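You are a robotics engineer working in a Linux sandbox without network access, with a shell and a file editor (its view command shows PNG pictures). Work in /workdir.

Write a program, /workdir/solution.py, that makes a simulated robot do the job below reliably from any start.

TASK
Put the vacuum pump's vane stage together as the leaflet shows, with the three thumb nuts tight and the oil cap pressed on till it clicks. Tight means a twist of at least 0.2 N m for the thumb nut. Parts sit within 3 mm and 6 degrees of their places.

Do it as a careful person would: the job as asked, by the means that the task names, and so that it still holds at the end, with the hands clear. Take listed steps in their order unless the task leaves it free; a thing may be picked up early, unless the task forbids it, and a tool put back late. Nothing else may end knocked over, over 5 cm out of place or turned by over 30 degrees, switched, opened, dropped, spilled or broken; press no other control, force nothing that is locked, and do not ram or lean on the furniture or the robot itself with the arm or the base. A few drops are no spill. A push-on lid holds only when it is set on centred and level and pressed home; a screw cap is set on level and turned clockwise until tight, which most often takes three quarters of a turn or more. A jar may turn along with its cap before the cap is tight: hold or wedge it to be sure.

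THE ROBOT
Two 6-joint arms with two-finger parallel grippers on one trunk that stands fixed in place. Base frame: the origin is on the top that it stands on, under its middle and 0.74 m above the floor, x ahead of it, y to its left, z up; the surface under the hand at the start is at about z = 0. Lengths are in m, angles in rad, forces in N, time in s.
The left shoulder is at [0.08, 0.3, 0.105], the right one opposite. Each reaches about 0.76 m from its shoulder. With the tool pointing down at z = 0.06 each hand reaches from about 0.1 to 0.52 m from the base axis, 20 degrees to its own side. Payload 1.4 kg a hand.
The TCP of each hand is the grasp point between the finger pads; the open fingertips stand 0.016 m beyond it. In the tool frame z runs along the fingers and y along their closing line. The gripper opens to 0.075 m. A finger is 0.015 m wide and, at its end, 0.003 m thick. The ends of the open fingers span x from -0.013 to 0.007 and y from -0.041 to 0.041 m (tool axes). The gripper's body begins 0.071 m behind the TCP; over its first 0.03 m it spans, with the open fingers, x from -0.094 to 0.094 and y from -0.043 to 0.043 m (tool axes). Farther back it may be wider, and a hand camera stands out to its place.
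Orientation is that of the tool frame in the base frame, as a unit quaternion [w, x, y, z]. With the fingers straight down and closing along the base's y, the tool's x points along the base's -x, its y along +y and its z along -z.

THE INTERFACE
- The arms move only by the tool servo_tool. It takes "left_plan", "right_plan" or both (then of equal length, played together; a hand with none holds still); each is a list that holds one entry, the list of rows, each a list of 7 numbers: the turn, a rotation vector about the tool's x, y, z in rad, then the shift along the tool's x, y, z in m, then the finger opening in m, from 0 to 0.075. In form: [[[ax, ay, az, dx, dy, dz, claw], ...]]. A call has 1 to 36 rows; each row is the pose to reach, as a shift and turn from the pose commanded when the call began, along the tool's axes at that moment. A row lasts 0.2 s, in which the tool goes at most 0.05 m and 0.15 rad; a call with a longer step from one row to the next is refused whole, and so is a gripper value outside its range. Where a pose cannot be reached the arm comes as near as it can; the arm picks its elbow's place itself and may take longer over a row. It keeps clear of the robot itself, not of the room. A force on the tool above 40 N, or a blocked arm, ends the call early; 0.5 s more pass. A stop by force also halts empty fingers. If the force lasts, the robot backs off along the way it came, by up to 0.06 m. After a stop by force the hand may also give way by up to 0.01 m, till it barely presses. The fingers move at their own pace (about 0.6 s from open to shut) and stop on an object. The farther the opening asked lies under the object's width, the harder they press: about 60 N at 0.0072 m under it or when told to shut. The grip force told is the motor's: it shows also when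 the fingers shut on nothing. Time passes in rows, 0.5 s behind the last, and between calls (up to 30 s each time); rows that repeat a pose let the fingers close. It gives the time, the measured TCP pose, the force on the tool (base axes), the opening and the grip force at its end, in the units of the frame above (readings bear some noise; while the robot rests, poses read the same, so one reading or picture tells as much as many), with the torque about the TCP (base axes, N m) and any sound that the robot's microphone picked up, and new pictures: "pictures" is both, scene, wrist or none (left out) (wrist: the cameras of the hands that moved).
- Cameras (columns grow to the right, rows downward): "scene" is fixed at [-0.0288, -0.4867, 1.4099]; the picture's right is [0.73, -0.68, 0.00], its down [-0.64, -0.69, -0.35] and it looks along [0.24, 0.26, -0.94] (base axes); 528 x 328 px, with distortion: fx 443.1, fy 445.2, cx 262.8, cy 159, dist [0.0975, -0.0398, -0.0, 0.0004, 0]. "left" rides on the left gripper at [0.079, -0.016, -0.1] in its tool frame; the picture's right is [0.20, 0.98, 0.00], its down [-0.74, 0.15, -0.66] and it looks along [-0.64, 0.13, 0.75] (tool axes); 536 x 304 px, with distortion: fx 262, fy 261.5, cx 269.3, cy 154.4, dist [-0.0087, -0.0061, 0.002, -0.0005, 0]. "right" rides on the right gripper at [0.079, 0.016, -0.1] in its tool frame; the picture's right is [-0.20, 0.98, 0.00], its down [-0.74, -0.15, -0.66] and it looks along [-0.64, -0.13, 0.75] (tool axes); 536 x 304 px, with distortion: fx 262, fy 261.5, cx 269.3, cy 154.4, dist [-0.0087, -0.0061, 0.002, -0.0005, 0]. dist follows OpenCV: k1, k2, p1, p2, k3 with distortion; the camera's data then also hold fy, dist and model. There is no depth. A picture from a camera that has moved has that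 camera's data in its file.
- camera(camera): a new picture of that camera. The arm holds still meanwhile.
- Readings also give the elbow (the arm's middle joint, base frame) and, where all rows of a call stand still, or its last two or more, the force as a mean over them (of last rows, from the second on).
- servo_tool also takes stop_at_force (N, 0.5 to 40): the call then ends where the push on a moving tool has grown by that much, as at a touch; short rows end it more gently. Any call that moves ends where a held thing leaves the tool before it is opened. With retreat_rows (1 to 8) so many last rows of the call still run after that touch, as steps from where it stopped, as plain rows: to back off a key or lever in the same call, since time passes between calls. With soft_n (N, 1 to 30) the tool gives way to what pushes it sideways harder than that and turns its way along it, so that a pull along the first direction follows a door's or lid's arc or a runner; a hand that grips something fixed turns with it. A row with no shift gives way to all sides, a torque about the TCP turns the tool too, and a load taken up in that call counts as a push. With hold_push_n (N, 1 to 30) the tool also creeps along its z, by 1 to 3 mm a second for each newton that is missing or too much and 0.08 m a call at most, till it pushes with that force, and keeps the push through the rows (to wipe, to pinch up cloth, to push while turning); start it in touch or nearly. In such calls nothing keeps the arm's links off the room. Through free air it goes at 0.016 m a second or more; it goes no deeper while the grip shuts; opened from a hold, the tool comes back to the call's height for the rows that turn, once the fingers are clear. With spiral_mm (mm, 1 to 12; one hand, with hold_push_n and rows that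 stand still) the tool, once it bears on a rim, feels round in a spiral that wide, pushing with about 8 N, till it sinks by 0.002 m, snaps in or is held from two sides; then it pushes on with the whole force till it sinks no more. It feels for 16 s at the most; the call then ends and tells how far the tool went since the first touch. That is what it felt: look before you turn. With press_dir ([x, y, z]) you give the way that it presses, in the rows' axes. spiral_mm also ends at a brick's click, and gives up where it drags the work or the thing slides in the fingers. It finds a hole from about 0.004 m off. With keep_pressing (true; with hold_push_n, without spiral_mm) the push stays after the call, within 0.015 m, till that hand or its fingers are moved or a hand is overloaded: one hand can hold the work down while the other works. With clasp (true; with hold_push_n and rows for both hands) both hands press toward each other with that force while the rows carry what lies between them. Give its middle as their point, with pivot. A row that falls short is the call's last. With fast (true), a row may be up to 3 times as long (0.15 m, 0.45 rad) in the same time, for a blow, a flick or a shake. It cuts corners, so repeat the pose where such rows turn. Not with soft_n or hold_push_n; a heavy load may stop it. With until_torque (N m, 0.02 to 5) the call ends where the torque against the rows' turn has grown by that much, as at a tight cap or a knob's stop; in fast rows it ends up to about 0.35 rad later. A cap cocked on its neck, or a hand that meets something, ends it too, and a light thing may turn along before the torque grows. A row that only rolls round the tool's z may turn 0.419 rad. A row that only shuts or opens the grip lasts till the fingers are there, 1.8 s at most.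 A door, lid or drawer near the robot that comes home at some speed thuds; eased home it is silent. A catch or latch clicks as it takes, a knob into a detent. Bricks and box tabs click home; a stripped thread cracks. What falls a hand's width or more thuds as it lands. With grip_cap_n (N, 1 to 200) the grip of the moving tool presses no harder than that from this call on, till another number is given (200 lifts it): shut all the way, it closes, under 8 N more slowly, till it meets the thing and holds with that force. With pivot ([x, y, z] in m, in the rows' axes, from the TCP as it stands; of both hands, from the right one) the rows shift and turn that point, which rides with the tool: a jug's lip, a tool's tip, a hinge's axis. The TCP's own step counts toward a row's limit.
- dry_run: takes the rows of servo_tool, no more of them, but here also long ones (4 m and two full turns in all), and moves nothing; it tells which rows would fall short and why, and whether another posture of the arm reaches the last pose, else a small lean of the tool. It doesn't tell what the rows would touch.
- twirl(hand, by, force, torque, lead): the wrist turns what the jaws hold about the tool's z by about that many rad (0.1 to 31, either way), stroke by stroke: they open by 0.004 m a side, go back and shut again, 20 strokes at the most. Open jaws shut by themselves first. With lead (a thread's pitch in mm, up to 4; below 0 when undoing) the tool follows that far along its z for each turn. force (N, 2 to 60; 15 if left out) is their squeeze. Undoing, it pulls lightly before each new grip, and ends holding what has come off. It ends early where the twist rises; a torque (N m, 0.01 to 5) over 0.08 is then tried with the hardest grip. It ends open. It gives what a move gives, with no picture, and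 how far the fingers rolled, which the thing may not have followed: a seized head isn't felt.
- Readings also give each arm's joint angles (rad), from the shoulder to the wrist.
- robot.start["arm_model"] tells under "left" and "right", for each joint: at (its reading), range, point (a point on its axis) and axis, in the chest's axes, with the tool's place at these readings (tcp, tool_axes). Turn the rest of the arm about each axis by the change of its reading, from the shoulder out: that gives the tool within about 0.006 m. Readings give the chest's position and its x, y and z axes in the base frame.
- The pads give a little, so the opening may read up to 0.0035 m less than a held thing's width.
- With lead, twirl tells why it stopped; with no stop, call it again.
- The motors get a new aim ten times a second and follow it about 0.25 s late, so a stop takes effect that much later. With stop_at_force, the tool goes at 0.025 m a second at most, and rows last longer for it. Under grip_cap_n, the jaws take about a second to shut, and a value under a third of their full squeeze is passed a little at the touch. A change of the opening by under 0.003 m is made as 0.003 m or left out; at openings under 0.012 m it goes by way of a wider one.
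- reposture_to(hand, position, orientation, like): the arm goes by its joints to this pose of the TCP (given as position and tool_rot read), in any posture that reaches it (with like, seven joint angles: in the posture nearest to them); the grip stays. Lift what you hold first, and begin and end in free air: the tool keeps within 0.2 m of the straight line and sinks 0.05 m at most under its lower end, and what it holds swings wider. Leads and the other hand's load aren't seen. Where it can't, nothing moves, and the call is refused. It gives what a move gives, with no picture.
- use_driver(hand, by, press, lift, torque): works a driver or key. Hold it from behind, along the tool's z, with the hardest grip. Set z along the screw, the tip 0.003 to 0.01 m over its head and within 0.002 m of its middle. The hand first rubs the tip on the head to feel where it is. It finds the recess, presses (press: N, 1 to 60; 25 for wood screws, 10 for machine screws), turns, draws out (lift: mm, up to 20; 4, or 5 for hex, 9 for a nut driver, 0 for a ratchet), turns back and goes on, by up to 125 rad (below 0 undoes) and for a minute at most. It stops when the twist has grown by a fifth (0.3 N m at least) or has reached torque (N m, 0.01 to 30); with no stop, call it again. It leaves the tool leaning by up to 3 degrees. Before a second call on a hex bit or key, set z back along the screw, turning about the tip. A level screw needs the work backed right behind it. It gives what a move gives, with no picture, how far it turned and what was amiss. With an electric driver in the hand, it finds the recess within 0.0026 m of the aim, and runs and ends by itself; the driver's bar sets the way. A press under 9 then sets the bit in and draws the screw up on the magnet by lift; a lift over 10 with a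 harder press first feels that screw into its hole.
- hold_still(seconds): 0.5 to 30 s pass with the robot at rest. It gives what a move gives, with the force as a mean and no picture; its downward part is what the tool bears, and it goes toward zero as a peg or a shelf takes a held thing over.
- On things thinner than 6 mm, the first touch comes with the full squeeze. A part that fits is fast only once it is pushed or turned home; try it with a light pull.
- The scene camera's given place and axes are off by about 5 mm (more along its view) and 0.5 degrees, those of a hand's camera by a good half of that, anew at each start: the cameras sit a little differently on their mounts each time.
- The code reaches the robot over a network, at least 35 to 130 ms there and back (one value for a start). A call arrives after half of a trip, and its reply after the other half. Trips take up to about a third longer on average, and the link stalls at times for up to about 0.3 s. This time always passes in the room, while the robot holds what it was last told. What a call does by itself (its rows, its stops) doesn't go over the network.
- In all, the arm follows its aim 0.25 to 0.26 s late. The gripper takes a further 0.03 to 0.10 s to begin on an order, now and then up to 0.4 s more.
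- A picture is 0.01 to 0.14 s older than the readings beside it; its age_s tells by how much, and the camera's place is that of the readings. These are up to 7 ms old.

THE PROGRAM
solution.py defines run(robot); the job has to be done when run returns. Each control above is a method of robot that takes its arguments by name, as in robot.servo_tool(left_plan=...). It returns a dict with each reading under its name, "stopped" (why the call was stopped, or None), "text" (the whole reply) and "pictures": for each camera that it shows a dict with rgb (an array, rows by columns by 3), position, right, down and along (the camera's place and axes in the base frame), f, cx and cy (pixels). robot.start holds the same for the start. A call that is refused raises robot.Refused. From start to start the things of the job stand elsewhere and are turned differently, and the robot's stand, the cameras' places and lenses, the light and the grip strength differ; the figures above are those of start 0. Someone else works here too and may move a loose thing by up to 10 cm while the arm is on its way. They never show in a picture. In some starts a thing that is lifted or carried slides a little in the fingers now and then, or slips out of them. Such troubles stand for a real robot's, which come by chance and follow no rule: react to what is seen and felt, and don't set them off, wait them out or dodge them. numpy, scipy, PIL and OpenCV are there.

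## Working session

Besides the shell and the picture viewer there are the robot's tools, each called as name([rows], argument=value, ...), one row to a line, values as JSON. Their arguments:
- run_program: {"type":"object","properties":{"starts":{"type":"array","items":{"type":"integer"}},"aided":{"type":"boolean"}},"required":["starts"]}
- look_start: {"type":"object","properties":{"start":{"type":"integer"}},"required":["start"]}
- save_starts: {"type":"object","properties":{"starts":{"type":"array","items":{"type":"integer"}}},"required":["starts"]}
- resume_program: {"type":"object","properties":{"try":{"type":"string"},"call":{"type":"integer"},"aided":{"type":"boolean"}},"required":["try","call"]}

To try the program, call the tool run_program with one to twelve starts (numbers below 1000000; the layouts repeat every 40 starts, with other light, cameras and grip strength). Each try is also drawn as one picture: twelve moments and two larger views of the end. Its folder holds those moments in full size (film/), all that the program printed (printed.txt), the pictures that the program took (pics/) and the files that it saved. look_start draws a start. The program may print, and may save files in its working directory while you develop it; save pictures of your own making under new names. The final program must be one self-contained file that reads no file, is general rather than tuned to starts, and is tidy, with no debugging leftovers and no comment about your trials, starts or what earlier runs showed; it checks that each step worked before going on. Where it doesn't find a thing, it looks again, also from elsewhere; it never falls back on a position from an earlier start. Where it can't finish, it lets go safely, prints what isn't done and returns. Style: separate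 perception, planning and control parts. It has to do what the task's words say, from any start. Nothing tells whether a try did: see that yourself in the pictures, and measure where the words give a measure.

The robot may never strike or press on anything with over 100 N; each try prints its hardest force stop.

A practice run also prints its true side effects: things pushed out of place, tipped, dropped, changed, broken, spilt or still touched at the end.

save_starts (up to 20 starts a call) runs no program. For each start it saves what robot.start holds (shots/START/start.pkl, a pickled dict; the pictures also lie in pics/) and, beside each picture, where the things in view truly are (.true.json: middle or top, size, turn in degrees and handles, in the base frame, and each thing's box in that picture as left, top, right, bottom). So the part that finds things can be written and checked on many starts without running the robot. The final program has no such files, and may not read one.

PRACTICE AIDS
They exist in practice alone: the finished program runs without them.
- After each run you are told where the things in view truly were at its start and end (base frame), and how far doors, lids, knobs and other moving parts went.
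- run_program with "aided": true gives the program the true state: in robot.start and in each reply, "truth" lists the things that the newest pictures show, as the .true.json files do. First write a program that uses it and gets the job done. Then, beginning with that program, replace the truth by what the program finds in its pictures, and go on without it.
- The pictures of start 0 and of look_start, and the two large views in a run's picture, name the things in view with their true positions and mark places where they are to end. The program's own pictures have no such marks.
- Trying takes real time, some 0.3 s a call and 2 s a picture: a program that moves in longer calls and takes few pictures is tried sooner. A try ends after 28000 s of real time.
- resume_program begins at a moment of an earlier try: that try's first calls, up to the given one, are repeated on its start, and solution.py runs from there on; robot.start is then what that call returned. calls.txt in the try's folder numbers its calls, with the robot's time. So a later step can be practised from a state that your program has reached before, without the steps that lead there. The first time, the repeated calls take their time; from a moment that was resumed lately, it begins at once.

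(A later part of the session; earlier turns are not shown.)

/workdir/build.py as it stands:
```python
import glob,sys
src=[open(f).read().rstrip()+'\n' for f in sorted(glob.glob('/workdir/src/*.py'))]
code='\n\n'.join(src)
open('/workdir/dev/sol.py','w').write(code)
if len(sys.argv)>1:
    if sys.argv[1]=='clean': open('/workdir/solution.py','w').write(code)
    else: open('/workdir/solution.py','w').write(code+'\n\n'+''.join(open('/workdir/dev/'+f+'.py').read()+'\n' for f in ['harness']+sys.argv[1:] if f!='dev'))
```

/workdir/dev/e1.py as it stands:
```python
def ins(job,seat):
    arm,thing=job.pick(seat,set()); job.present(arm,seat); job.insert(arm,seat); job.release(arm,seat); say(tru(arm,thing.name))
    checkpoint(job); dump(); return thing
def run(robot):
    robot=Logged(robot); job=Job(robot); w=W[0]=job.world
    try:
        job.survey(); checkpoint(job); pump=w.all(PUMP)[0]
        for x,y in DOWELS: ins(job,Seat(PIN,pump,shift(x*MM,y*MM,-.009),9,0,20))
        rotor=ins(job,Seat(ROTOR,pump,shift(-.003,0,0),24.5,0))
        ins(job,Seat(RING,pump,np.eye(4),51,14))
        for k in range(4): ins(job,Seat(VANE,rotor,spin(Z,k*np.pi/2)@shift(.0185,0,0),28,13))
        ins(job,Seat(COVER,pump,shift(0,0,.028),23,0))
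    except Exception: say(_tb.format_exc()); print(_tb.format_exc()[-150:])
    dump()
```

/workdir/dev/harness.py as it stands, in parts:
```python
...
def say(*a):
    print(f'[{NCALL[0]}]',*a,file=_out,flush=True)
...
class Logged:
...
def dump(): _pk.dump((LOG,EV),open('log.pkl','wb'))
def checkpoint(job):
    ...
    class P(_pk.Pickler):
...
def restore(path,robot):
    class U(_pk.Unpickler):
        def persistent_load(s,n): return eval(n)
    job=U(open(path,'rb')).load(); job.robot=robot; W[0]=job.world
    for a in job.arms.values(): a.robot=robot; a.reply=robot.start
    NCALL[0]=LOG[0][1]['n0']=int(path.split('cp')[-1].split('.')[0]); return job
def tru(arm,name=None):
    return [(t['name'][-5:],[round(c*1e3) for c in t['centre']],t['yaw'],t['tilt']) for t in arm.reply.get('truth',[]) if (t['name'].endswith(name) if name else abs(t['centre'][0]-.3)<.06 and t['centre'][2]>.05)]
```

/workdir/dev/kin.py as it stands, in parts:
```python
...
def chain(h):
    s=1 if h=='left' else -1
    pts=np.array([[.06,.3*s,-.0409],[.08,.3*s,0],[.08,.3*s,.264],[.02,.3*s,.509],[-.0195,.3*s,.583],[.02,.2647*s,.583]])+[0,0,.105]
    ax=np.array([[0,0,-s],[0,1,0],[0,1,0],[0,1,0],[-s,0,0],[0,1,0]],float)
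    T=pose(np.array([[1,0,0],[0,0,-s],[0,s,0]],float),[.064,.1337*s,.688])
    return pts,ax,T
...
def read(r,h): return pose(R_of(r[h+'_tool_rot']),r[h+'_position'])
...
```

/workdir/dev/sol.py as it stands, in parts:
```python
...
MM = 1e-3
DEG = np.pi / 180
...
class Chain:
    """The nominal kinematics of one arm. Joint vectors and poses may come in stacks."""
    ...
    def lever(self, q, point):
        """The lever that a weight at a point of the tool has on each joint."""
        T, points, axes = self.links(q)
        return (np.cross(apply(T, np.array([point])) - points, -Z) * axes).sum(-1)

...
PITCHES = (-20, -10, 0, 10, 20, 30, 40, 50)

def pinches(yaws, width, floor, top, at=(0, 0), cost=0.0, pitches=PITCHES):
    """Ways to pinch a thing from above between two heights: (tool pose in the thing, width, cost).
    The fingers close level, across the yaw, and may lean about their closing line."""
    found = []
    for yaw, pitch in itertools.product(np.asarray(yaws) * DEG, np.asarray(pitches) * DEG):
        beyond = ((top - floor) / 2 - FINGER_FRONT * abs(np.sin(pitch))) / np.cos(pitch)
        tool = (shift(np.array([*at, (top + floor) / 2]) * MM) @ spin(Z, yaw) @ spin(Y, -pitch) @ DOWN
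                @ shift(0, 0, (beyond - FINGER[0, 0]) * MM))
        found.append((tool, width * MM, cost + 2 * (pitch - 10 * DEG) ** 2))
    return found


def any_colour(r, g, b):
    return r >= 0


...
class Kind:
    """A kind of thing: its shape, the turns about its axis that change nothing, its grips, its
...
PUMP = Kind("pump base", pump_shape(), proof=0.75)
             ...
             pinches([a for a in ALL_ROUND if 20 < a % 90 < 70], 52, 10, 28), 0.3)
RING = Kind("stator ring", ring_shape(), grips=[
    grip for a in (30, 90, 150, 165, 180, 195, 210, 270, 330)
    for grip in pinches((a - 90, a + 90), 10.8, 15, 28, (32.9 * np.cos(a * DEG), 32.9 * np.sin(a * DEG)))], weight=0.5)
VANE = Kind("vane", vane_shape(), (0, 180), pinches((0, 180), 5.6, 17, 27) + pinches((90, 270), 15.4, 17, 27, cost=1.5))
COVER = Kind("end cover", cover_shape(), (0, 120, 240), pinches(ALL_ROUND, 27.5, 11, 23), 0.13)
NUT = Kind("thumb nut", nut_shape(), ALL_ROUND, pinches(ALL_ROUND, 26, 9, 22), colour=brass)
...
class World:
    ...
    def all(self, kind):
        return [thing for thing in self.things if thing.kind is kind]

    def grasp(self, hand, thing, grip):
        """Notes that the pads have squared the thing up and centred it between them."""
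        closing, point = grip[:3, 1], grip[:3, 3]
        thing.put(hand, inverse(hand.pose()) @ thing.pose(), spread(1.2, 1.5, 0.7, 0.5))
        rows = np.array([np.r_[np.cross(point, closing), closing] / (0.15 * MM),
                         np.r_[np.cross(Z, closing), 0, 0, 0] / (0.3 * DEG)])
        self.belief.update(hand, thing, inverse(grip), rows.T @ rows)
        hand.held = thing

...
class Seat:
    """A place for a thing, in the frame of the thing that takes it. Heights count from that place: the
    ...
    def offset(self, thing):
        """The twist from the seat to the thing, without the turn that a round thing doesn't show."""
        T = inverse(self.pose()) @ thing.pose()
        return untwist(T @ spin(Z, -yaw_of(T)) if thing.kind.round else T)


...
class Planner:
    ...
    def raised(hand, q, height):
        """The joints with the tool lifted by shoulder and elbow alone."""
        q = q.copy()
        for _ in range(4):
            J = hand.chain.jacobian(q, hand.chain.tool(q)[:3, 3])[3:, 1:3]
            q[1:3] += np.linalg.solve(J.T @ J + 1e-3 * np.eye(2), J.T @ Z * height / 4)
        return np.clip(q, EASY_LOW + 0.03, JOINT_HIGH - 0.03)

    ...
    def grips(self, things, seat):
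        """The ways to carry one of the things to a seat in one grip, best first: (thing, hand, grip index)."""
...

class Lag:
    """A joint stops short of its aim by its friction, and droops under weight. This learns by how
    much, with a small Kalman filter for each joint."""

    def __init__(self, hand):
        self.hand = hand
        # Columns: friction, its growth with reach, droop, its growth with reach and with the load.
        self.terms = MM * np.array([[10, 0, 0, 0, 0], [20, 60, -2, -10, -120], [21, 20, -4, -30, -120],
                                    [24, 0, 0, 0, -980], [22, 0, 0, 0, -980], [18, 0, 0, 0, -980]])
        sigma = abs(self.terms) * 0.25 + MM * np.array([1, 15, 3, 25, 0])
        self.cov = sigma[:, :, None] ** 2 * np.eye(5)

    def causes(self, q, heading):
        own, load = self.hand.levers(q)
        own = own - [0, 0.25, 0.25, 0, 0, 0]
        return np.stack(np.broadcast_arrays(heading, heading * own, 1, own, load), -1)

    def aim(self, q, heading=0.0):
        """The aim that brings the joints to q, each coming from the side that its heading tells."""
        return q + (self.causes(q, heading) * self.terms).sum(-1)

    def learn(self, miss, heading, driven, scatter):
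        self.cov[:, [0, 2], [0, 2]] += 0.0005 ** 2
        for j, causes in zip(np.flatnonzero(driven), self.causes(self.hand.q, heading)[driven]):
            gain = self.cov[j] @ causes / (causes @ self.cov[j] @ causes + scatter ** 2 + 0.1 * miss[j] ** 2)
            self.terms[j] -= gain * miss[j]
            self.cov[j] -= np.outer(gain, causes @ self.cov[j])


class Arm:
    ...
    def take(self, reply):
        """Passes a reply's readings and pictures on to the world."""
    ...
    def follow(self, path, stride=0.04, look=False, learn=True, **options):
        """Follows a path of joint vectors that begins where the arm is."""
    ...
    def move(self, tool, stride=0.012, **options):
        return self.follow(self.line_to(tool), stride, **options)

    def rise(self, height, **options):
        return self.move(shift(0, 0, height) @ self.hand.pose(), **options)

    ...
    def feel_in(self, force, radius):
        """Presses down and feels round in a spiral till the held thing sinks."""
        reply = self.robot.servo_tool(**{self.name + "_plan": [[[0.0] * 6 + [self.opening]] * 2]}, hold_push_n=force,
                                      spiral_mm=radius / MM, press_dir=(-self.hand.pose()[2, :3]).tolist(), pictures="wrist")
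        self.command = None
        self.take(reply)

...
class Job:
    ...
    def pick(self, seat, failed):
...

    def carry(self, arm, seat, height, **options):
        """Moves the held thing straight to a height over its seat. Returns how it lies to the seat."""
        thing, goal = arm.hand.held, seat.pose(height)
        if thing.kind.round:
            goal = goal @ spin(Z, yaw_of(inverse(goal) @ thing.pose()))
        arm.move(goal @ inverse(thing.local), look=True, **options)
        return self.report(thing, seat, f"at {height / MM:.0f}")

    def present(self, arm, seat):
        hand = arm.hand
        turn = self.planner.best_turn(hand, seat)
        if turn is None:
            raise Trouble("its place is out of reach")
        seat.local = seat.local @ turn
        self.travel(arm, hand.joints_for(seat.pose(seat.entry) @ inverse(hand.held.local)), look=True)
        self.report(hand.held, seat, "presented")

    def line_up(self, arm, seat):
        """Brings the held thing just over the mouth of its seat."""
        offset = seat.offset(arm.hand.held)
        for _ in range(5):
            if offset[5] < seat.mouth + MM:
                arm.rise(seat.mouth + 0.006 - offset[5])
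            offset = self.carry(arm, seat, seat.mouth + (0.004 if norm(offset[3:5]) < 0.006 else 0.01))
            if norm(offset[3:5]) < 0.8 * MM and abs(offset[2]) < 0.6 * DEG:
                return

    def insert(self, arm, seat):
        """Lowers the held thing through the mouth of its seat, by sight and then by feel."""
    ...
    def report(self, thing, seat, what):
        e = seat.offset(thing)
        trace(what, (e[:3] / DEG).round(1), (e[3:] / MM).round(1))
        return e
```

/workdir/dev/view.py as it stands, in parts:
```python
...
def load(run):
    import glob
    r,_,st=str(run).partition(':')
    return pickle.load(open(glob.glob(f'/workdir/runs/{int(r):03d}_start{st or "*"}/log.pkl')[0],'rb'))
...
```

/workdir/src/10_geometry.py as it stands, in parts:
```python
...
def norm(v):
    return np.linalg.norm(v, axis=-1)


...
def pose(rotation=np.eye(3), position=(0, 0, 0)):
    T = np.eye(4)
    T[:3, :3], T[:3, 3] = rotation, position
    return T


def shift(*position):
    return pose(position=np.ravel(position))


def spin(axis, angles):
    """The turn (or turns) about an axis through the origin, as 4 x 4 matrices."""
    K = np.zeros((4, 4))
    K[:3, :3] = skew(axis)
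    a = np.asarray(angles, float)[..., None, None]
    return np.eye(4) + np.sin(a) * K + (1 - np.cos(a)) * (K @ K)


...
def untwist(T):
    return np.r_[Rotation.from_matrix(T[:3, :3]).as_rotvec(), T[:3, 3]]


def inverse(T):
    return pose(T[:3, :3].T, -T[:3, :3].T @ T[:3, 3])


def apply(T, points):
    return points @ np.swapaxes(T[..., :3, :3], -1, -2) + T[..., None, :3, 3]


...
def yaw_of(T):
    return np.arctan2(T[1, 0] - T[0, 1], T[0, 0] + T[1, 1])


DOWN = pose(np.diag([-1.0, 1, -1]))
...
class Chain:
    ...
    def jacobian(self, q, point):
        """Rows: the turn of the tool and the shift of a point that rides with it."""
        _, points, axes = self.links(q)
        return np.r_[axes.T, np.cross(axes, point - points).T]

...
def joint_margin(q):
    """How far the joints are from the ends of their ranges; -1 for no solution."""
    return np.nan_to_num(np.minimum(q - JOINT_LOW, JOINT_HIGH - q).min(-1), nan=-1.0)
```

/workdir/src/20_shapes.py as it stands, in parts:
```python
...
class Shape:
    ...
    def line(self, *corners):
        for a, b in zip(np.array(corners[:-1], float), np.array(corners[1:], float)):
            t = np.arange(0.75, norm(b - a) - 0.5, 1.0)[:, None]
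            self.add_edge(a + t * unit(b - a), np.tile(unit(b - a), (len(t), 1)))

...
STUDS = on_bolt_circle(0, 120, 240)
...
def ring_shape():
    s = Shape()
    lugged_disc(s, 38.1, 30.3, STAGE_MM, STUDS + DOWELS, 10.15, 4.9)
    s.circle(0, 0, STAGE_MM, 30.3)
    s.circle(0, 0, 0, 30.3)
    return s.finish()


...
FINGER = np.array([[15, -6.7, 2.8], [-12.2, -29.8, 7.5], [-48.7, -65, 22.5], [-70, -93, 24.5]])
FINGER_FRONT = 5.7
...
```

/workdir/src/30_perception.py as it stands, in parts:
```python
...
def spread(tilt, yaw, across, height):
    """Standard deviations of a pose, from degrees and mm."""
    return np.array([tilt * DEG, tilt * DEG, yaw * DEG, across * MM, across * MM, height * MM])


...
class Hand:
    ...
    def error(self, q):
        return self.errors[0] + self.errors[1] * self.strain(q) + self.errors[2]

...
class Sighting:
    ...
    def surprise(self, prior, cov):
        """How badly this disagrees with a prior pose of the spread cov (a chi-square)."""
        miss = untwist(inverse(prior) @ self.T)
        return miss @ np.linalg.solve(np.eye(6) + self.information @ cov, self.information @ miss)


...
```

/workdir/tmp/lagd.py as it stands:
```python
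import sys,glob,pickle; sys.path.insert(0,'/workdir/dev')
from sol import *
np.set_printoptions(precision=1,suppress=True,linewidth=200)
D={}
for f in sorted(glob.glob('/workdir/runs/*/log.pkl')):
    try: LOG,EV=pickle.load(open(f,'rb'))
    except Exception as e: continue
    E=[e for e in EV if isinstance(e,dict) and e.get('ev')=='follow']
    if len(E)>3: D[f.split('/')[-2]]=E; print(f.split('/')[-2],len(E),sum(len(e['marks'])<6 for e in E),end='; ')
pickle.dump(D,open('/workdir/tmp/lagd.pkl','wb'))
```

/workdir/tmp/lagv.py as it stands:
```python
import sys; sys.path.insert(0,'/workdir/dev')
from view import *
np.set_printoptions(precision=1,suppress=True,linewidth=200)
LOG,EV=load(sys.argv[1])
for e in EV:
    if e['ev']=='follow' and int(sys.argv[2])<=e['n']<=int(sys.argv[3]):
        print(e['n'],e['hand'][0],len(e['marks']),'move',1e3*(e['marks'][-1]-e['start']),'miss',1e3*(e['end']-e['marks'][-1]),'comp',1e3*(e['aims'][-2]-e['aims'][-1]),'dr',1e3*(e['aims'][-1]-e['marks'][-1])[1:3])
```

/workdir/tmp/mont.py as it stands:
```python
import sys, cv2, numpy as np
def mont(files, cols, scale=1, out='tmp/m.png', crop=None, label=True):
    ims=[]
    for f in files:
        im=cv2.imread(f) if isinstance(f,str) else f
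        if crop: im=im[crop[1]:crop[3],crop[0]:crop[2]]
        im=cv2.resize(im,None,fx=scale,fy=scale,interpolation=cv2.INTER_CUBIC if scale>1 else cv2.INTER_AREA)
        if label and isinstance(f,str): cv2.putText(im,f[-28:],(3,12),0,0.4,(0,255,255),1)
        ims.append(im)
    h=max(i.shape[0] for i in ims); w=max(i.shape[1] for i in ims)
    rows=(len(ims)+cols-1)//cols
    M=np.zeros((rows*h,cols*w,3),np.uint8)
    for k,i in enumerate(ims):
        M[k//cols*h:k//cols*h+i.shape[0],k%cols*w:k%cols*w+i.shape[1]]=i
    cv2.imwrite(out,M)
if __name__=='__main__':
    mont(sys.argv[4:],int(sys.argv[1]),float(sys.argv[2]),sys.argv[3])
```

```bash
cd /workdir && COLS=230 dev/tr 20:7 42 99 v | grep -v -e "^  " -e "^Trace" | grep -v -e "see [^dp]"; cat > dev/sm <<'EOF'
#!/bin/bash
# compact per-part summary
COLS=130 /workdir/dev/tr $1 ${2:-0} ${3:-99999} | grep -v -e CHECK -e doubt -e "found" -e "^  " -e "dry every" | sed -E 's/\[[0-9]+\] at (grip|[0-9]+) \[[^]]*\]/\1/; s/servo_tool.*M \[[^]]*\]/ST/; s/stopped in row [0-9]+ \((left|right) hand\)://' | cut -c1-100 | awk '{printf "%s; ", $0} /left (True|False|None)/{print ""}' | sed 's/  */ /g; s/\[ /[/g; s/\. /./g' | cut -c1-${W:-700}
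EOF
chmod +x dev/sm; dev/sm 20:19
```

```text
[42]   reposture_to left rows 0 t 130.8 gap 0.0067 F [-0.5, -1.1, 0.6] M [0.0, 0.0, -0.01]  
[43]   servo_tool left rows 9 t 133.2 gap 0.0067 F [0.0, -0.4, 22.1] M [0.01, -0.06, 0.01]  
[44]   servo_tool left rows 4 t 134.6 gap 0.0067 F [1.6, -1.9, 1.6] M [-0.03, 0.02, -0.01]  
[44]      see pump base sup 0.75 len 1553 chi   2.5 [ 0.   0.  -0.  -0.2  0.4  0.8]
[44] pressed [1.3 1.3 0. ] [-0.1  0.2 -2.8]
[45]   servo_tool left rows 3 t 135.9 gap 0.0137 F [0.4, -1.6, -0.5] M [0.04, 0.02, -0.04]  
[46]   servo_tool left rows 7 t 137.9 gap 0.0137 F [-0.7, -0.7, 0.1] M [-0.01, -0.02, 0.0]  
[46]      see pump base sup 0.77 len 1352 chi   1.3 [ 0.   0.1 -0.  -0.6  0.3 -0.3]
[46]      see dowel pin sup 0.64 len  114 chi   7.2 [ 0.9  0.9  0.   0.8 -0.5 -1.9]
[46] left True [ 0.9  0.9 -0. ] [ 0.6 -0.5 -1.9]
[46] [('l pin', [323, -109, 57], -91.0, 2)]
[46] CHECKPOINT
[47]   servo_tool left rows 22 t 143.4 gap 0.0137 F [0.8, -0.2, 0.1] M [-0.03, 0.0, 0.01]  
[47] grip dowel pin right yaw 28 pitch 30 0.008
[47] doubt dowel pin 5.2978390024120365
[48]   reposture_to right rows 0 t 144.4 gap 0.0 F [-0.3, -1.2, -0.7] M [0.02, -0.03, -0.01]  
[49]   servo_tool right rows 22 t 149.4 gap 0.0749 F [-0.1, 0.7, 0.7] M [0.02, 0.01, 0.06]  
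[49]      see pin rack  sup 0.91 len  306 chi   4.0 [-0.7 -0.1  0.5  2.6 -1.8  2.7]
[49]      see dowel pin sup 0.78 len   80 chi   4.9 [ 0.3  0.3 -0.   0.4 -0.4  0.3]
[50]   reposture_to right rows 0 t 150.6 gap 0.0749 F [1.5, 1.1, 1.9] M [0.0, 0.01, -0.02]  
[51]   servo_tool right rows 9 t 153.0 gap 0.024 F [1.9, 1.5, 0.2] M [-0.04, 0.01, 0.0]  
[51]      see pin rack  sup 0.85 len  510 chi   7.1 [-0.4  0.4  0.5  1.  -2.   0.2]
[51]      see dowel pin sup 0.72 len  126 chi   1.7 [ 0.3  0.2 -0.   0.  -0.1  0.1]
[52]   reposture_to right rows 0 t 154.0 gap 0.024 F [-0.2, -0.1, -0.1] M [0.02, -0.02, 0.0]  
[53]   servo_tool right rows 7 t 155.9 gap 0.024 F [0.2, -0.9, -0.2] M [0.0, 0.01, -0.03]  
[53]      see pin rack  sup 0.74 len  488 chi   5.2 [ 0.1  0.4  0.1  0.1 -0.6 -0.1]
[53]      see dowel pin sup 0.80 len  134 chi   1.5 [ 0.1  0.  -0.   0.1 -0.1  0.1]
[53] at grip [-0.28 -0.8  -0.09] [-4.02  2.08 -3.6 ]
[54]   servo_tool right rows 5 t 157.7 gap 0.024 F [1.6, 2.9, 0.0] M [-0.02, -0.04, 0.0]  
[54]      see pin rack  sup 0.79 len  526 chi  14.0 [ 0.1  0.1  0.2  0.5  1.4 -2.2]
[54]      see dowel pin sup 0.75 len  136 chi   1.0 [-0.2 -0.1 -0.   0.1 -0.2  0.1]
[54] at grip [0.17 0.95 0.33] [ 5.41 -2.08  1.3 ]
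[55]   servo_tool right rows 5 t 159.4 gap 0.024 F [-0.3, -0.4, -0.8] M [-0.01, -0.01, 0.02]  
[55]      see pin rack  sup 0.77 len  498 chi  10.3 [-0.3  0.5  0.2 -0.6 -1.3  1.6]
[55]      see dowel pin sup 0.66 len  134 chi   1.1 [ 0.  -0.  -0.   0.1 -0.1  0.1]
[55] at grip [-0.06 -0.55 -0.38] [-2.2   1.   -0.31]
[56]   servo_tool right rows 5 t 161.1 gap 0.024 F [-0.7, -0.3, -0.2] M [-0.01, -0.02, 0.0]  
[56]      see pin rack  sup 0.77 len  524 chi   3.7 [-0.2  0.2  0.3  0.1 -0.6 -0.2]
[56]      see dowel pin sup 0.70 len  134 chi   1.7 [-0.1 -0.1 -0.   0.2 -0.2  0.1]
[56] at grip [0.24 0.53 0.01] [ 4.03 -0.54  1.89]
[56] Traceback (most recent call last):
<run_path>.Trouble: the fingers do not get to it

[18] grip dowel pin left yaw 14 pitch 10 0.008; grip [-3.47 1.34 -2.89]; grip [4.49 -0.37 1.75]; grip [-3.79 0.26 -1.88]; grip [1.82 0.11 0.33]; [26] gap 6.7 8.0; [27] in hand [-0.25 0.51 -0.2 1.78 0.08 0.2 ]; [28] presented [0.1 -0.6 0.] [1.8 0.4 22.1]; 13 [0.4 -0.5 10.5]; 2 [0.1 -0.3 6.7]; [32] ST {'the left tool went since the first to; [32] spiral [-0.4 0.5 -0.] [-0.3 -0.6 1.4]; [35] pressed [0.0.6 -0.] [-0.3 -0.2 -3.3]; [37] left True [-0.2 1.2 0.] [0.7 0.3 -1.3]; 
[37] [('l pin', [323, 141, 57], 150.0, 1)]; [37] grip dowel pin left yaw 44 pitch 10 0.008; grip [-1.97 -0.52 -0.72]; grip [-1.88 0.01 -0.78]; grip [0.77 -1.28 -1.03]; grip [0.03 -0.6 1.18]; [44] gap 6.5 8.0; [45] in hand [0.11 -0.17 0.3 -0.27 -0.06 1.25]; [46] presented [-0.2 -1.1 -0.] [3.3 1.19.3]; 13 [1.-0.1 11.5]; 13 [0.2 0.6 12.3]; 2 [-0.5 -0.3 6.1]; [51] ST it sank an; [51] spiral [-0.8 -0.3 -0.] [-0.9 -0.9 -1.1]; [54] pressed [-0.6 -0.5 0.] [-0.6 -0.8 -4.1]; [56] left True [-1.0.2 0.] [0.5 0.5 -1.5]; 
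[56] [('l pin', [323, 59, 57], -180.0, 1), ('l pin', [323, 141, 57], 150.0, 1)]; [56] grip rotor left yaw -34 pitch 10 0.052000000000000005; grip [-0.52 1.62 0.44]; grip [1.93 -0.34 1.14]; grip [1.03 0.03 0.43]; [62] gap 51.1 52.0; [63] in hand [-0.32 -0.1 0.18 1.17 0.0.29]; [64] presented [-0.7 0.7 0.6] [-3.7 -2.1 37.8]; 28 [-0.3 0.9 30.7]; 28 [-0.8 0.1 26.4]; 28 [0.2 -0.5 28.]; 18 [0.4 -0.1 18.]; 0 [0.2 -0.1 -0.1]; [72] left True [-0.1 0.3 0.] [-0.1 0.-0.2]; 
[72] [('rotor', [297, 100, 66], 0.0, 0)]; [75] dry right hand would fall short: row 29 (row 29: joint 4 at its end (1 is at the shoulder); s; [77] grip stator ring left yaw -116 pitch -10 0.0108; grip [-0.26 1.33 -0.5 ]; [81] gap 10.8 10.8; [82] in hand [-0.09 0.19 -5.2 -2.31 -0.22 0.11]; [83] presented [1.7 0.5 0.2] [-3.7 1.6 64.6]; 55 [-1.8 1.3 53.9]; 55 [-1.5 0.3 54.7]; 55 [-2.4 -0.1 54.]; 55 [-0.8 1.52.7]; 55 [-0.8 0.8 54.7]; 44 [-0.7 0.5 43.7]; 14 [-0.7 0.14.4]; [93] left True [-0.1 0.5 0.1] [-0.7 -0.3 1.1]; 
[93] [(' ring', [309, 100, 66], -90.0, 0)]; [94] grip vane right yaw -1 pitch 20 0.0056; grip [0.23 0.33 0.79]; [100] gap 5.0 5.6; [101] in hand [-0.04 0.63 -0.28 0.03 -0.04 0.61]; [102] presented [0.7 -0.6 -0.7] [1.1 7.4 40.]; 38 [-0.7 -0.6 36.]; 32 [-1.6 0.1 33.]; 32 [0.4 2.1 30.4]; 32 [-1.-2.1 33.4]; 32 [0.2 1.3 33.4]; 21 [0.2 0.4 23.5]; 13 [-0.1 0.4 15.1]; [112] left True [0.4 0.8 0.1] [0.2 -0.2 2.2]; 
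[112] [('vane', [298, 82, 66], 90.0, 0), ('vane', [230, -159, 18], 0.0, 0), ('vane', [230, -197, 18]; [113] grip vane left yaw -1 pitch 20 0.0056; grip [-1.02 -0.79 -1.12]; grip [-1.89 -0.86 -1.18]; grip [3.09 2.43 1.91]; grip [0.14 -0.13 0.05]; [121] gap 5.0 5.6; [122] in hand [0.21 0.48 0.39 0.12 -0.03 -0.04]; [123] presented [0.9 1.0.5] [-1.4 0.6 47.6]; 32 [-1.-0.2 32.8]; 32 [1.2 1.1 31.]; 32 [-0.8 2.33.4]; 32 [0.4 1.6 32.7]; 32 [1.2 0.6 32.]; 21 [-1.3 -0.2 20.6]; 13 [-0.7 0.2 14.6]; [133] left None [0.0.0.] [0.-0.3.3]; 
[133] [('vane', [316, 100, 66], 1.0, 0), ('vane', [298, 82, 66], 90.0, 0), ('vane', [230, -159, 18],; [133] grip vane left yaw -2 pitch 30 0.0056; grip [-3.14 -1.06 -4.21]; grip [-0.09 -0.27 0.48]; [138] gap 5.0 5.6; [139] in hand [0.22 -0.31 0.4 0.04 0.05 -0.13]; [140] presented [-0.8 0.4 0.6] [-1.4 -1.3 47.7]; 32 [-0.6 -1.2 33.2]; 32 [-0.2 -2.34.4]; 32 [0.7 0.6 32.7]; 32 [0.7 1.1 32.8]; 32 [-0.2 -0.2 33.1]; 21 [-0.2 -0.3 22.]; 13 [0.1 -0.2 12.8]; [150] left True [-0.4 0.8 -0.] [0.1 0.2 1.1]; 
[150] [('vane', [316, 100, 66], 1.0, 0), ('vane', [298, 82, 66], 90.0, 0), ('vane', [297, 118, 66], ; [151] grip vane right yaw -2 pitch -10 0.0056; grip [-0.23 0.22 0.63]; [156] gap 5.0 5.6; [157] in hand [-0.05 -0.37 0.07 -0.18 0.01 0.65]; [158] presented [-0.5 0.7 -0.2] [-1.4 -3.1 34.8]; 32 [-0.2 0.3 31.3]; 21 [0.3 0.4 21.2]; 13 [0.7 -0.2 11.5]; [164] left None [0.0.0.] [0.0.3.3]; 
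[164] [('vane', [316, 100, 66], 1.0, 0), ('vane', [298, 82, 66], 90.0, 0), ('vane', [297, 118, 66], ; [164] grip end cover right yaw -18 pitch 30 0.0275; grip [0.06 2.78 -0.9 ]; grip [0.6 -0.85 0.31]; [169] gap 26.9 27.5; [170] in hand [0.11 0.94 0.11 -0.5 -0.14 1.04]; [171] presented [0.3 0.1 0.5] [2.2.3 37.3]; 27 [-1.4 -0.8 25.1]; 27 [-1.1 -1.2 25.3]; 27 [-2.0.2 25.4]; 27 [-1.5 -0.25.4]; 27 [-1.-0.5 26.4]; 16 [-0.6 -0.7 14.7]; 0 [-0.2 -0.1 0.4]; [181] left True [-0.2 0.1 -0.3] [-0.0.4 -0.1]; 
[181] [('cover', [295, 92, 96], 150.0, 0)]; 
```

```bash
cd /workdir && python tmp/lagv.py 20:7 46 56;  python tmp/lagv.py 20:19 20 25; python dev/view.py 20:7 53 54 55 56 -s 1.4 -c 2
```

```text
46 l 4 move [  -0.    14.4 -143.7  129.2    0.    -0. ] miss [ 0.9 -7.6  9.  -5.4  0.2  0.3] comp [  0.   32.9 -16.8  22.    0.   -0. ] dr [-4.9 -4.9]
47 l 19 move [-1789.   -927.4   556.9   249.9  -105.1  -501.1] miss [ 4.5  2.1 -9.1  4.9  4.9  5.4] comp [-11.1 -15.9  17.4  23.1 -20.8 -18.1] dr [-1.4 -5.2]
49 r 19 move [1728.8  982.4 -728.4 -165.9  -31.2 -161.7] miss [ 5.2 -3.2  7.6 -8.9 -2.6 -2.7] comp [ 10.4  32.8 -23.1 -22.  -20.7 -19.8] dr [-3.9 -5.3]
51 r 6 move [  46.3   90.2   85.9 -300.4  257.   542.4] miss [-2.   9.6 -8.   9.5 -6.4 -2.4] comp [ 10.   36.3  24.5 -20.9  23.8  19.6] dr [-3.6 -6.8]
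53 r 4 move [   6.9  -10.9  128.7 -130.5   11.2    2.3] miss [-1.7  6.8  3.9  3.9 -1.4  1.9] comp [ 10.1 -29.4  25.2 -21.9  24.3   9.3] dr [-5.2 -6.2]
54 r 2 move [ 2.8 -5.5 -6.2 -2.8  2.3 -2.2] miss [  1.1   3.8 -11.1  -4.    3.4  -7.5] comp [ 10.5 -34.4 -24.2 -23.2  24.7 -19.8] dr [-5.2 -7.2]
55 r 2 move [-2.2 -4.1 17.5  3.  -4.9  7.4] miss [-1.1 -1.1 -0.6  5.1 -3.3  5.4] comp [-10.5 -36.1  21.4  23.2 -24.7  19.8] dr [-6.8 -4.5]
56 r 2 move [ 1.8  0.2 -2.9 -6.4  3.8 -7. ] miss [ -0.8  -0.2 -10.7  -0.3  -2.   -2.5] comp [ 10.5   3.8 -21.6 -23.2  23.7 -18.3] dr [-6.5 -4.4]
20 l 25 move [ 1220.4   378.     14.4  -259.1   853.  -1790.5] miss [-0.2  0.8  2.  -2.  -5.3  4.6] comp [ 10.1  28.4   9.2 -23.4  21.6 -19.2] dr [-3.4 -2.8]
22 l 4 move [ -8.1  60.8  63.7 -95.9   3.8 -12.3] miss [ 0.8 10.6 -0.2  6.7 -2.9  1.7] comp [-10.1  28.5  25.5 -23.1  19.  -19.7] dr [-3.5 -2.5]
23 l 2 move [-3.8 -6.9 -4.9 -3.9 -0.2 -2.2] miss [  1.2   2.  -13.    0.2   0.7  -3.2] comp [-10.4 -25.2 -25.5 -25.4  -2.7 -20.4] dr [-5.6 -2.4]
24 l 2 move [-0.8 -1.  11.8  1.9 -3.   3.3] miss [2.  1.  9.4 1.4 0.4 5.9] comp [ -5.1 -16.3  21.9  25.4 -22.5  20.4] dr [-6.2  0.7]
25 l 2 move [ 1.2 -0.4 -9.7 -1.4  2.9 -5.1] miss [-0.   0.4 -3.  -2.9 -1.2 -1. ] comp [  7.6  -6.3 -20.4 -22.   22.5 -20.4] dr [-6.2 -0.6]
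```

View /workdir/tmp/a.png

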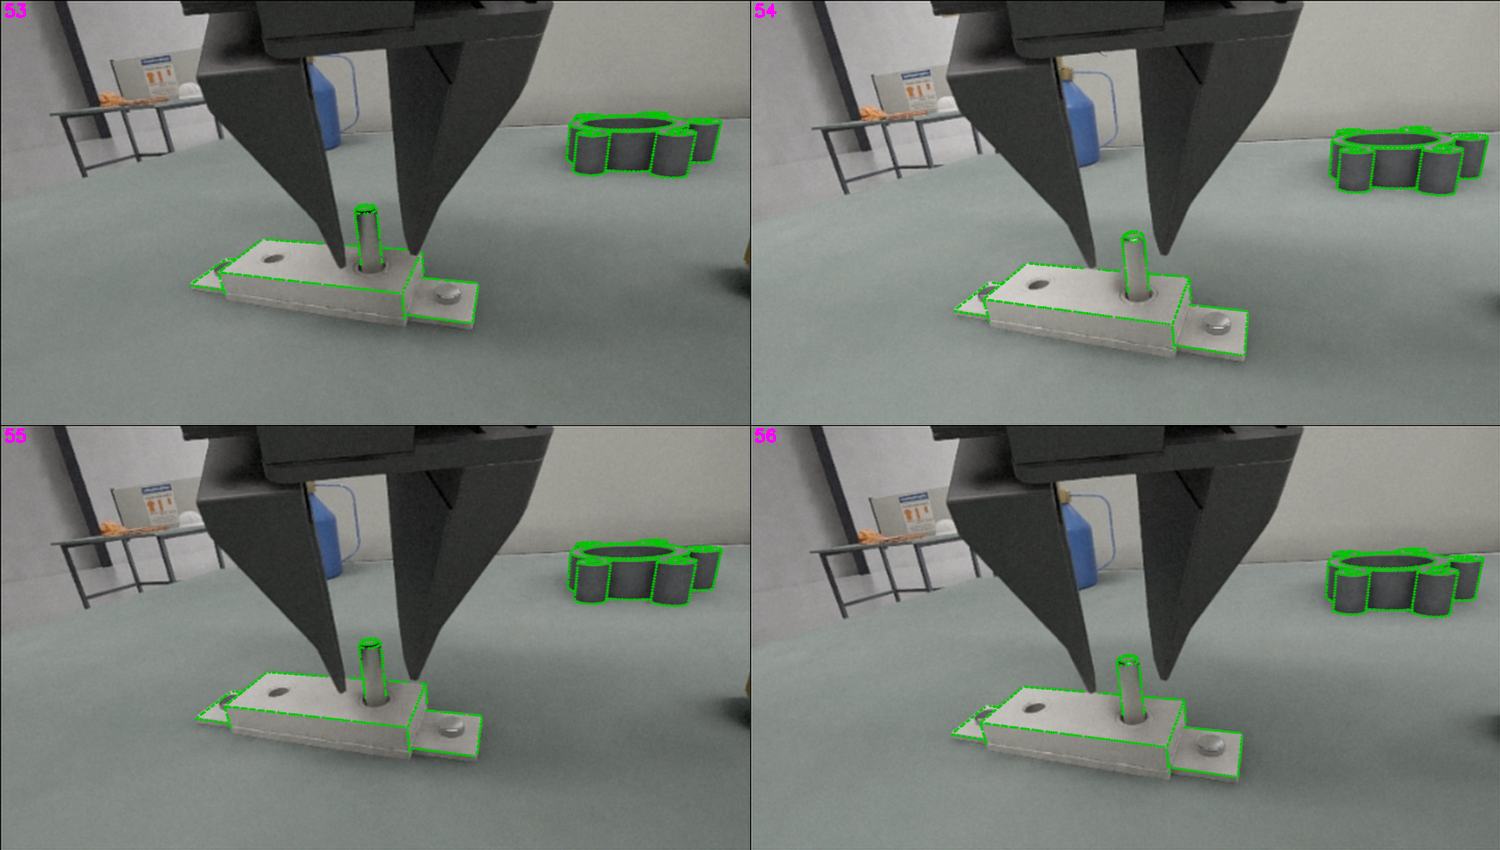

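```bash
cd /workdir && python tmp/lagd.py >/dev/null; cat > tmp/lag4.py <<'EOF'
import sys,pickle; sys.path.insert(0,'/workdir/dev')
from sol import *
np.set_printoptions(precision=1,suppress=True,linewidth=220)
D=pickle.load(open('/workdir/tmp/lagd.pkl','rb')); ch=Chain(1)
for j in (0,1,2,3,4,5):
    R=[]
    for name,E in D.items():
        if name<'016': continue
        for hand in ('left','right'):
            F=[e for e in E if e['hand']==hand and e['load']==0 and e.get('learn',True) and len(e['marks'])<6 and abs(e['end'][j]-e['start'][j])>.0015]
            if len(F)<12: continue
            s=np.sign([e['end'][j]-e['start'][j] for e in F]); y=1e3*np.array([e['aims'][-2][j]-e['end'][j] for e in F]); lv=np.array([ch.lever(e['end'],(-.035,0,-.1))[j] for e in F])
            A=np.c_[s,1+0*s]
            if j==1: A=np.c_[A,s*(lv-.25)]
            c=np.linalg.lstsq(A,y,rcond=None)[0]; r=(y-A@c)*s
            for e,ri,si in zip(F,r,s): R.append((ri,si,1e3*abs(e['marks'][-1][j]-e['start'][j]),1e3*abs(e['aims'][-2][j]-e['start'][j]-1e-3*c[1])-c[0],si*np.sign(e['aims'][-2][1]-e['aims'][-1][1])*(abs(e['aims'][-2][1]-e['aims'][-1][1])>.01),c[0],len(e['marks'])))
    R=np.array(R); print('joint',j,'n',len(R),'fric',np.percentile(R[:,5],[0,50,100]),'sd',R[:,0].std().round(1))
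    print('   by wanted',*[f'<{b}: {R[m,0].mean():+.1f}±{R[m,0].std():.1f}({m.sum()})' for a,b in zip((0,3,6,10,16,25,60),(3,6,10,16,25,60,300)) if (m:=(R[:,2]>=a)&(R[:,2]<b)).sum()>2])
    if j==2: print('   by shoulder',*[f'{v},{u}: {R[m,0].mean():+.1f}±{R[m,0].std():.1f}({m.sum()})' for v in(-1,0,1) for u in (-1,1) if (m:=(R[:,4]==v)&(R[:,1]==u)&(R[:,6]==2)).sum()>2])
EOF
python tmp/lag4.py
```

```text
joint 0 n 368 fric [5.7 8.8 9.7] sd 4.6
   by wanted <3: -3.9±5.1(129) <6: +2.0±2.3(86) <10: +2.0±2.3(72) <16: +2.0±2.0(40) <25: +2.2±2.2(22) <60: +4.4±1.6(4) <300: +2.5±4.0(9)
joint 1 n 470 fric [14.3 19.3 25.5] sd 5.2
   by wanted <3: -4.6±9.4(47) <6: -1.6±5.2(74) <10: +0.0±3.8(83) <16: +1.3±3.5(68) <25: +0.9±3.8(73) <60: +1.7±3.9(113) <300: -0.9±3.5(12)
joint 2 n 586 fric [16.2 20.4 24.4] sd 5.3
   by wanted <3: -2.4±3.4(41) <6: -2.1±4.1(60) <10: +0.1±4.0(65) <16: +0.6±3.6(48) <25: +0.3±3.8(39) <60: -0.4±5.7(80) <300: +0.8±6.2(253)
   by shoulder -1,-1: +0.1±4.0(70) -1,1: -0.4±4.2(131) 0,-1: -1.3±3.5(20) 0,1: -0.7±2.4(21) 1,-1: -2.5±4.4(29) 1,1: -1.2±3.7(55)
joint 3 n 598 fric [21.1 25.6 34.2] sd 6.1
   by wanted <3: -4.7±4.8(65) <6: -2.0±3.2(55) <10: -2.4±3.0(63) <16: -1.4±3.2(49) <25: -0.6±3.9(37) <60: +0.1±3.3(74) <300: +2.5±7.4(255)
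joint 4 n 219 fric [14.9 19.3 21. ] sd 7.8
   by wanted <3: -4.0±10.6(84) <6: +2.1±3.5(71) <10: +3.0±2.8(35) <16: +2.0±3.9(18) <25: +2.1±4.5(5) <300: +5.7±5.0(6)
joint 5 n 406 fric [11.  15.1 18.2] sd 5.3
   by wanted <3: -4.5±7.4(98) <6: +0.5±3.2(126) <10: +1.5±2.6(89) <16: +2.0±2.8(49) <25: +2.6±2.8(26) <60: +3.3±2.4(11) <300: +4.3±2.0(6)
```

```bash
cd /workdir && cat > tmp/lag5.py <<'EOF'
import sys,pickle; sys.path.insert(0,'/workdir/dev')
from sol import *
from scipy.optimize import minimize
np.set_printoptions(precision=2,suppress=True,linewidth=220)
D=pickle.load(open('/workdir/tmp/lagd.pkl','rb')); ch=Chain(1)
SEQ=[]
for name,E in D.items():
    if name<'016': continue
    for hand in('left','right'):
        F=[e for e in E if e['hand']==hand]
        if len(F)>15: SEQ.append([(e['end']-e['start'],e['marks'][-1]-e['start'],e['aims'][-2]-e['end'],np.sign(e['aims'][-2]-e['aims'][-1]),ch.lever(e['end'],(-.035,0,-.1))-[0,.25,.25,0,0,0],len(e['marks']),e['load']==0 and e.get('learn',True)) for e in F])
T0=np.array([[10,0,0,0],[20,60,-2,-10],[21,20,-4,-30],[24,0,0,0],[22,0,0,0],[18,0,0,0.]])
def run(j,p,out=False):
    sf,sd,L,r0,r1,r2,sg=np.exp(p[:7]); b0,b1=p[7:9]; nll=0; res=[]
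    for S in SEQ:
        x=np.r_[T0[j],0,0]; P=np.diag(np.r_[sg,15+abs(T0[j,1])*.25,2,25*(j in(1,2)),sf,sd]**2)
        for mv,want,off,s,lv,n,ok in S:
            k=np.exp(-abs(mv[j])/L); x[4:]*=k; P[4:]*=k; P[:,4:]*=k; P[4,4]+=sf**2*(1-k*k); P[5,5]+=sd**2*(1-k*k)
            if not ok or abs(mv[j])<.0015 or s[j]!=np.sign(mv[j]) or abs(want[j])<.0016: continue
            h=np.array([s[j],s[j]*lv[j],1,lv[j],s[j],1]); r=r0 if n<=2 else r1 if n<6 else r2
            e=1e3*off[j]-h@x-s[j]*(b0 if n<=2 else 0 if n<6 else b1); v=h@P@h+r*r
            if n<6: nll+=.5*np.log(v)+3*np.log(1+e*e/v/4); res.append((e,n))
            v+=.1*e*e; g=P@h/v; x+=g*e; P-=np.outer(g,h@P)
    res=np.array(res)
    if out: return np.sqrt(np.mean(res[res[:,1]<=2,0]**2)),np.sqrt(np.mean(res[res[:,1]>2,0]**2)),len(res)
    return nll
for j in range(6):
    p0=np.r_[np.log([2,2,.1,3,3,6,4]),0,0]; base=run(j,np.r_[np.log([.01,.01,.1,4,4,10,5]),0,0],True)
    r=minimize(lambda p:run(j,p),p0,method='Powell',options=dict(maxfev=500,xtol=.05))
    print(j,'sf sd L r0 r1 r2 sg',np.exp(r.x[:7]),'bias',r.x[7:],'rms',np.array(run(j,r.x,True)),'base',np.array(base[:2]),flush=True)
EOF
python tmp/lag5.py
```

```text
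0 sf sd L r0 r1 r2 sg [0.   0.   0.1  1.8  3.25 4.13 1.09] bias [1.14 2.8 ] rms [  2.1    3.65 341.  ] base [2.12 3.87]
1 sf sd L r0 r1 r2 sg [0.   2.88 0.01 0.   1.52 6.54 0.53] bias [-0.84 -0.82] rms [  3.59   5.02 525.  ] base [3.64 5.23]
2 sf sd L r0 r1 r2 sg [0.92 1.1  0.7  3.38 4.   6.15 1.99] bias [-1.07  0.83] rms [  4.22   6.9  617.  ] base [4.42 6.8 ]
3 sf sd L r0 r1 r2 sg [ 0.    2.75  0.01  1.23  1.16 20.82  3.28] bias [ -3.6  -29.05] rms [  3.31   8.11 610.  ] base [3.43 8.93]
4 sf sd L r0 r1 r2 sg [0.   1.58 0.   1.02 4.73 2.23 4.57] bias [2.01 2.27] rms [  2.23   5.45 263.  ] base [2.35 5.87]
5 sf sd L r0 r1 r2 sg [ 0.78  0.85  1.5   2.3   4.41 10.91  3.47] bias [ 1.82 14.93] rms [  2.77   5.26 432.  ] base [2.97 6.1 ]
```

```bash
cd /workdir && cat > dev/ed.py <<'EOF'
def sub(f,a,b):
    f='/workdir/'+f; s=open(f).read(); assert s.count(a)==1,(f,a,s.count(a)); open(f,'w').write(s.replace(a,b))
def span(f,a,b,new):
    f='/workdir/'+f; s=open(f).read(); i=s.index(a); j=s.index(b,i) if b else len(s); open(f,'w').write(s[:i]+new+s[j:])
G,S,K,P,W,L,C,J=['src/'+n+'.py' for n in ('10_geometry','20_shapes','25_kinds','30_perception','35_world','50_planning','60_control','70_job')]
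EOF
cd dev && python - <<'EOF'
from ed import *
sub(C,'    def rise(self','''    def nudge(self, tool, point, tolerance, **options):
        """Corrects a small miss of a point that rides with the tool. Each joint that moves comes to
        rest a little at random, so only those move that are worth it."""
        hand = self.hand
        change = tool @ inverse(hand.pose())
        miss = np.r_[untwist(change)[:3], apply(change, point[None])[0] - point] / tolerance
        if norm(miss) > 6:
            return self.move(tool, **options)
        J = hand.chain.jacobian(hand.q + hand.error(hand.q), point) / tolerance[:, None]
        choices = []
        for moving in itertools.product((0, 1), repeat=6):
            A = J * moving
            step = np.linalg.solve(A.T @ A + np.eye(6) / 0.05 ** 2, A.T @ miss)
            outside = max(0.0, -joint_margin(hand.q + step))
            choices.append((np.sum((A @ step - miss) ** 2) + np.sum((A * SCATTER) ** 2) + 1e3 * outside, step))
        return self.follow([hand.q, hand.q + min(choices[1:], key=lambda choice: choice[0])[1]], **options)

    def rise(self''')
sub(C,'\n\n\nclass Lag:','\nSCATTER = np.array([2.1, 3.6, 4.2, 3.3, 2.3, 2.8]) * 1e-3  # of where they come to rest\n\n\nclass Lag:')
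span(J,'''        for _ in range(4):
            arm.move(thing.pose() @ grip, look=True)''','''            miss = untwist''','''        for _ in range(6):
            tool = thing.pose() @ grip
            arm.nudge(tool, tool[:3, 3], spread(1.5, 1.5, 1, 1), look=True)
''')
span(J,'    def carry(self','    def present(','''    def carry(self, arm, seat, height, fine=False, **options):
        """Moves the held thing straight to a height over its seat. Returns how it lies to the seat."""
        thing, goal = arm.hand.held, seat.pose(height)
        if thing.kind.round:
            goal = goal @ spin(Z, yaw_of(inverse(goal) @ thing.pose()))
        if fine:
            turn = min(1.5, 0.035 / thing.shape.radius)
            arm.nudge(goal @ inverse(thing.local), thing.pose()[:3, 3], spread(turn, turn, 0.7, 1.5), look=True)
        else:
            arm.move(goal @ inverse(thing.local), look=True, **options)
        return self.report(thing, seat, f"at {height / MM:.0f}")

''')
sub(J,'(0.004 if norm(offset[3:5]) < 0.006 else 0.01))','(0.004 if norm(offset[3:5]) < 0.006 else 0.01), fine=True)')
sub(J,'''            if norm(offset[3:5]) < 0.8 * MM and abs(offset[2]) < 0.6 * DEG:''','''            if norm(offset[3:5]) < 0.8 * MM and abs(offset[2]) * arm.hand.held.shape.radius < 0.6 * MM:''')
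span(K,'def pinches(','def any_colour','''def pinches(yaws, width, floor, top, at=(0, 0), cost=0.0, pitches=PITCHES, wall=False):
    """Ways to pinch a thing from above between two heights: (tool pose in the thing, width, cost).
    The fingers close level, across the yaw, and may lean about their closing line. On a curved
    wall the middle of the pads, which widen backward, goes to the given spot."""
    found = []
    for yaw, pitch in itertools.product(np.asarray(yaws) * DEG, np.asarray(pitches) * DEG):
        beyond = ((top - floor) / 2 - FINGER_FRONT * abs(np.sin(pitch))) / np.cos(pitch)
        aside = wall * (top - floor) / 2 * np.tan(40 * DEG - pitch)
        tool = (shift(np.array([*at, (top + floor) / 2]) * MM) @ spin(Z, yaw) @ shift(-aside * MM, 0, 0)
                @ spin(Y, -pitch) @ DOWN @ shift(0, 0, (beyond - FINGER[0, 0]) * MM))
        found.append((tool, width * MM, cost + 2 * (pitch - 10 * DEG) ** 2))
    return found


''')
span(K,'RING = Kind','VANE = Kind','''RING = Kind("stator ring", ring_shape(), weight=0.5, grips=[
    grip for a in (30, 90, 150, 165, 180, 195, 210, 270, 330)
    for grip in pinches((a - 90, a + 90), 11, 15, 28, 32.9 * np.array([np.cos(a * DEG), np.sin(a * DEG)]), wall=True)])
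''')
sub(W,'inverse(hand.pose()) @ thing.pose(), spread(1.2, 1.5, 0.7, 0.5))','inverse(hand.pose()) @ thing.pose(), spread(1.2, 3, 0.7 + 20 * thing.shape.radius, 0.5))')
sub('dev/e1.py','-.009),9,0,20','-.012),12,0,20')
EOF
cd .. && cat > dev/e5.py <<'EOF'
def run(robot):
    robot=Logged(robot); job=restore('/workdir/runs/020_start0/cp175.pkl',robot); w=job.world
    try:
        pump=w.all(PUMP)[0]; x,y=STUDS[2]; seat=Seat(NUT,pump,shift(x*MM,y*MM,.0365),14.5)
        NUT.costs[:]=np.where(abs(NUT.grips[:,2,0])<.01,0,50)
        arm,thing=job.pick(seat,set()); job.present(arm,seat); job.line_up(arm,seat); say(tru(arm,'nut'))
        job.carry(arm,seat,seat.mouth-.007,learn=False); say(tru(arm,'nut')); checkpoint(job)
        arm.feel_in(8,.003); job.report(thing,seat,'spiral'); say(tru(arm,'nut')); checkpoint(job)
        for k in range(5):
            r=robot.twirl(hand=arm.name,by=6.3,force=20,torque=.4,lead=1.25); arm.take(r); arm.command=None; say(r['text'].split('\n')[:3])
            r=robot.camera(camera=arm.name); arm.reply=r; say(tru(arm,'nut'))
    except Exception: say(_tb.format_exc()); print(_tb.format_exc()[-150:])
    dump()
EOF
python build.py e5; ls runs/020_start0/cp*; tail -2 runs/020_start0/calls.txt
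```

```text
runs/020_start0/cp112.pkl
runs/020_start0/cp130.pkl
runs/020_start0/cp145.pkl
runs/020_start0/cp159.pkl
runs/020_start0/cp175.pkl
runs/020_start0/cp18.pkl
runs/020_start0/cp38.pkl
runs/020_start0/cp54.pkl
runs/020_start0/cp69.pkl
runs/020_start0/cp95.pkl
174 396.2 s servo_tool
175 398.1 s servo_tool
```

resume_program(try="runs/020_start0", call=175, aided=true)

```text
start 0: the program ran to its end; ended at 627 s after 22 calls; force stops 0; side effects: vp cover is still touched; picture: runs/021_start0/film.png
truly, at the start (base frame, m): dowel pin middle [0.38, 0.232, 0.021], turned -90.0 degrees; dowel pin middle [0.38, 0.188, 0.021], turned -90.0 degrees; slotted rotor middle [0.307, 0.085, 0.014], turned -87.0 degrees; stator ring middle [0.161, -0.043, 0.014], turned 159.0 degrees; end cover middle [0.434, -0.377, 0.016], turned -132.0 degrees; thumb nut middle [0.445, -0.273, 0.011], turned 52.0 degrees; thumb nut middle [0.501, -0.162, 0.011], turned -115.0 degrees; thumb nut middle [0.164, -0.349, 0.011], turned 84.0 degrees; oil cap middle [0.344, 0.317, 0.008], turned 164.0 degrees; leaflet middle [0.643, -0.269, 0.133], turned -90.0 degrees; oil can middle [0.66, 0.4, 0.093], turned -75.0 degrees
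truly, at the end (base frame, m): dowel pin middle [0.323, -0.141, 0.057], turned -3.0 degrees; dowel pin middle [0.323, -0.059, 0.057], turned -31.0 degrees; stator ring middle [0.309, -0.1, 0.066], turned -90.0 degrees; end cover middle [0.31, -0.099, 0.096], turned -90.0 degrees; thumb nut middle [0.445, -0.273, 0.011], turned 52.0 degrees; thumb nut middle [0.276, -0.141, 0.101], turned 81.0 degrees; thumb nut middle [0.164, -0.349, 0.011], turned 84.0 degrees; oil cap middle [0.344, 0.317, 0.008], turned 164.0 degrees; leaflet middle [0.643, -0.269, 0.133], turned -90.0 degrees
```

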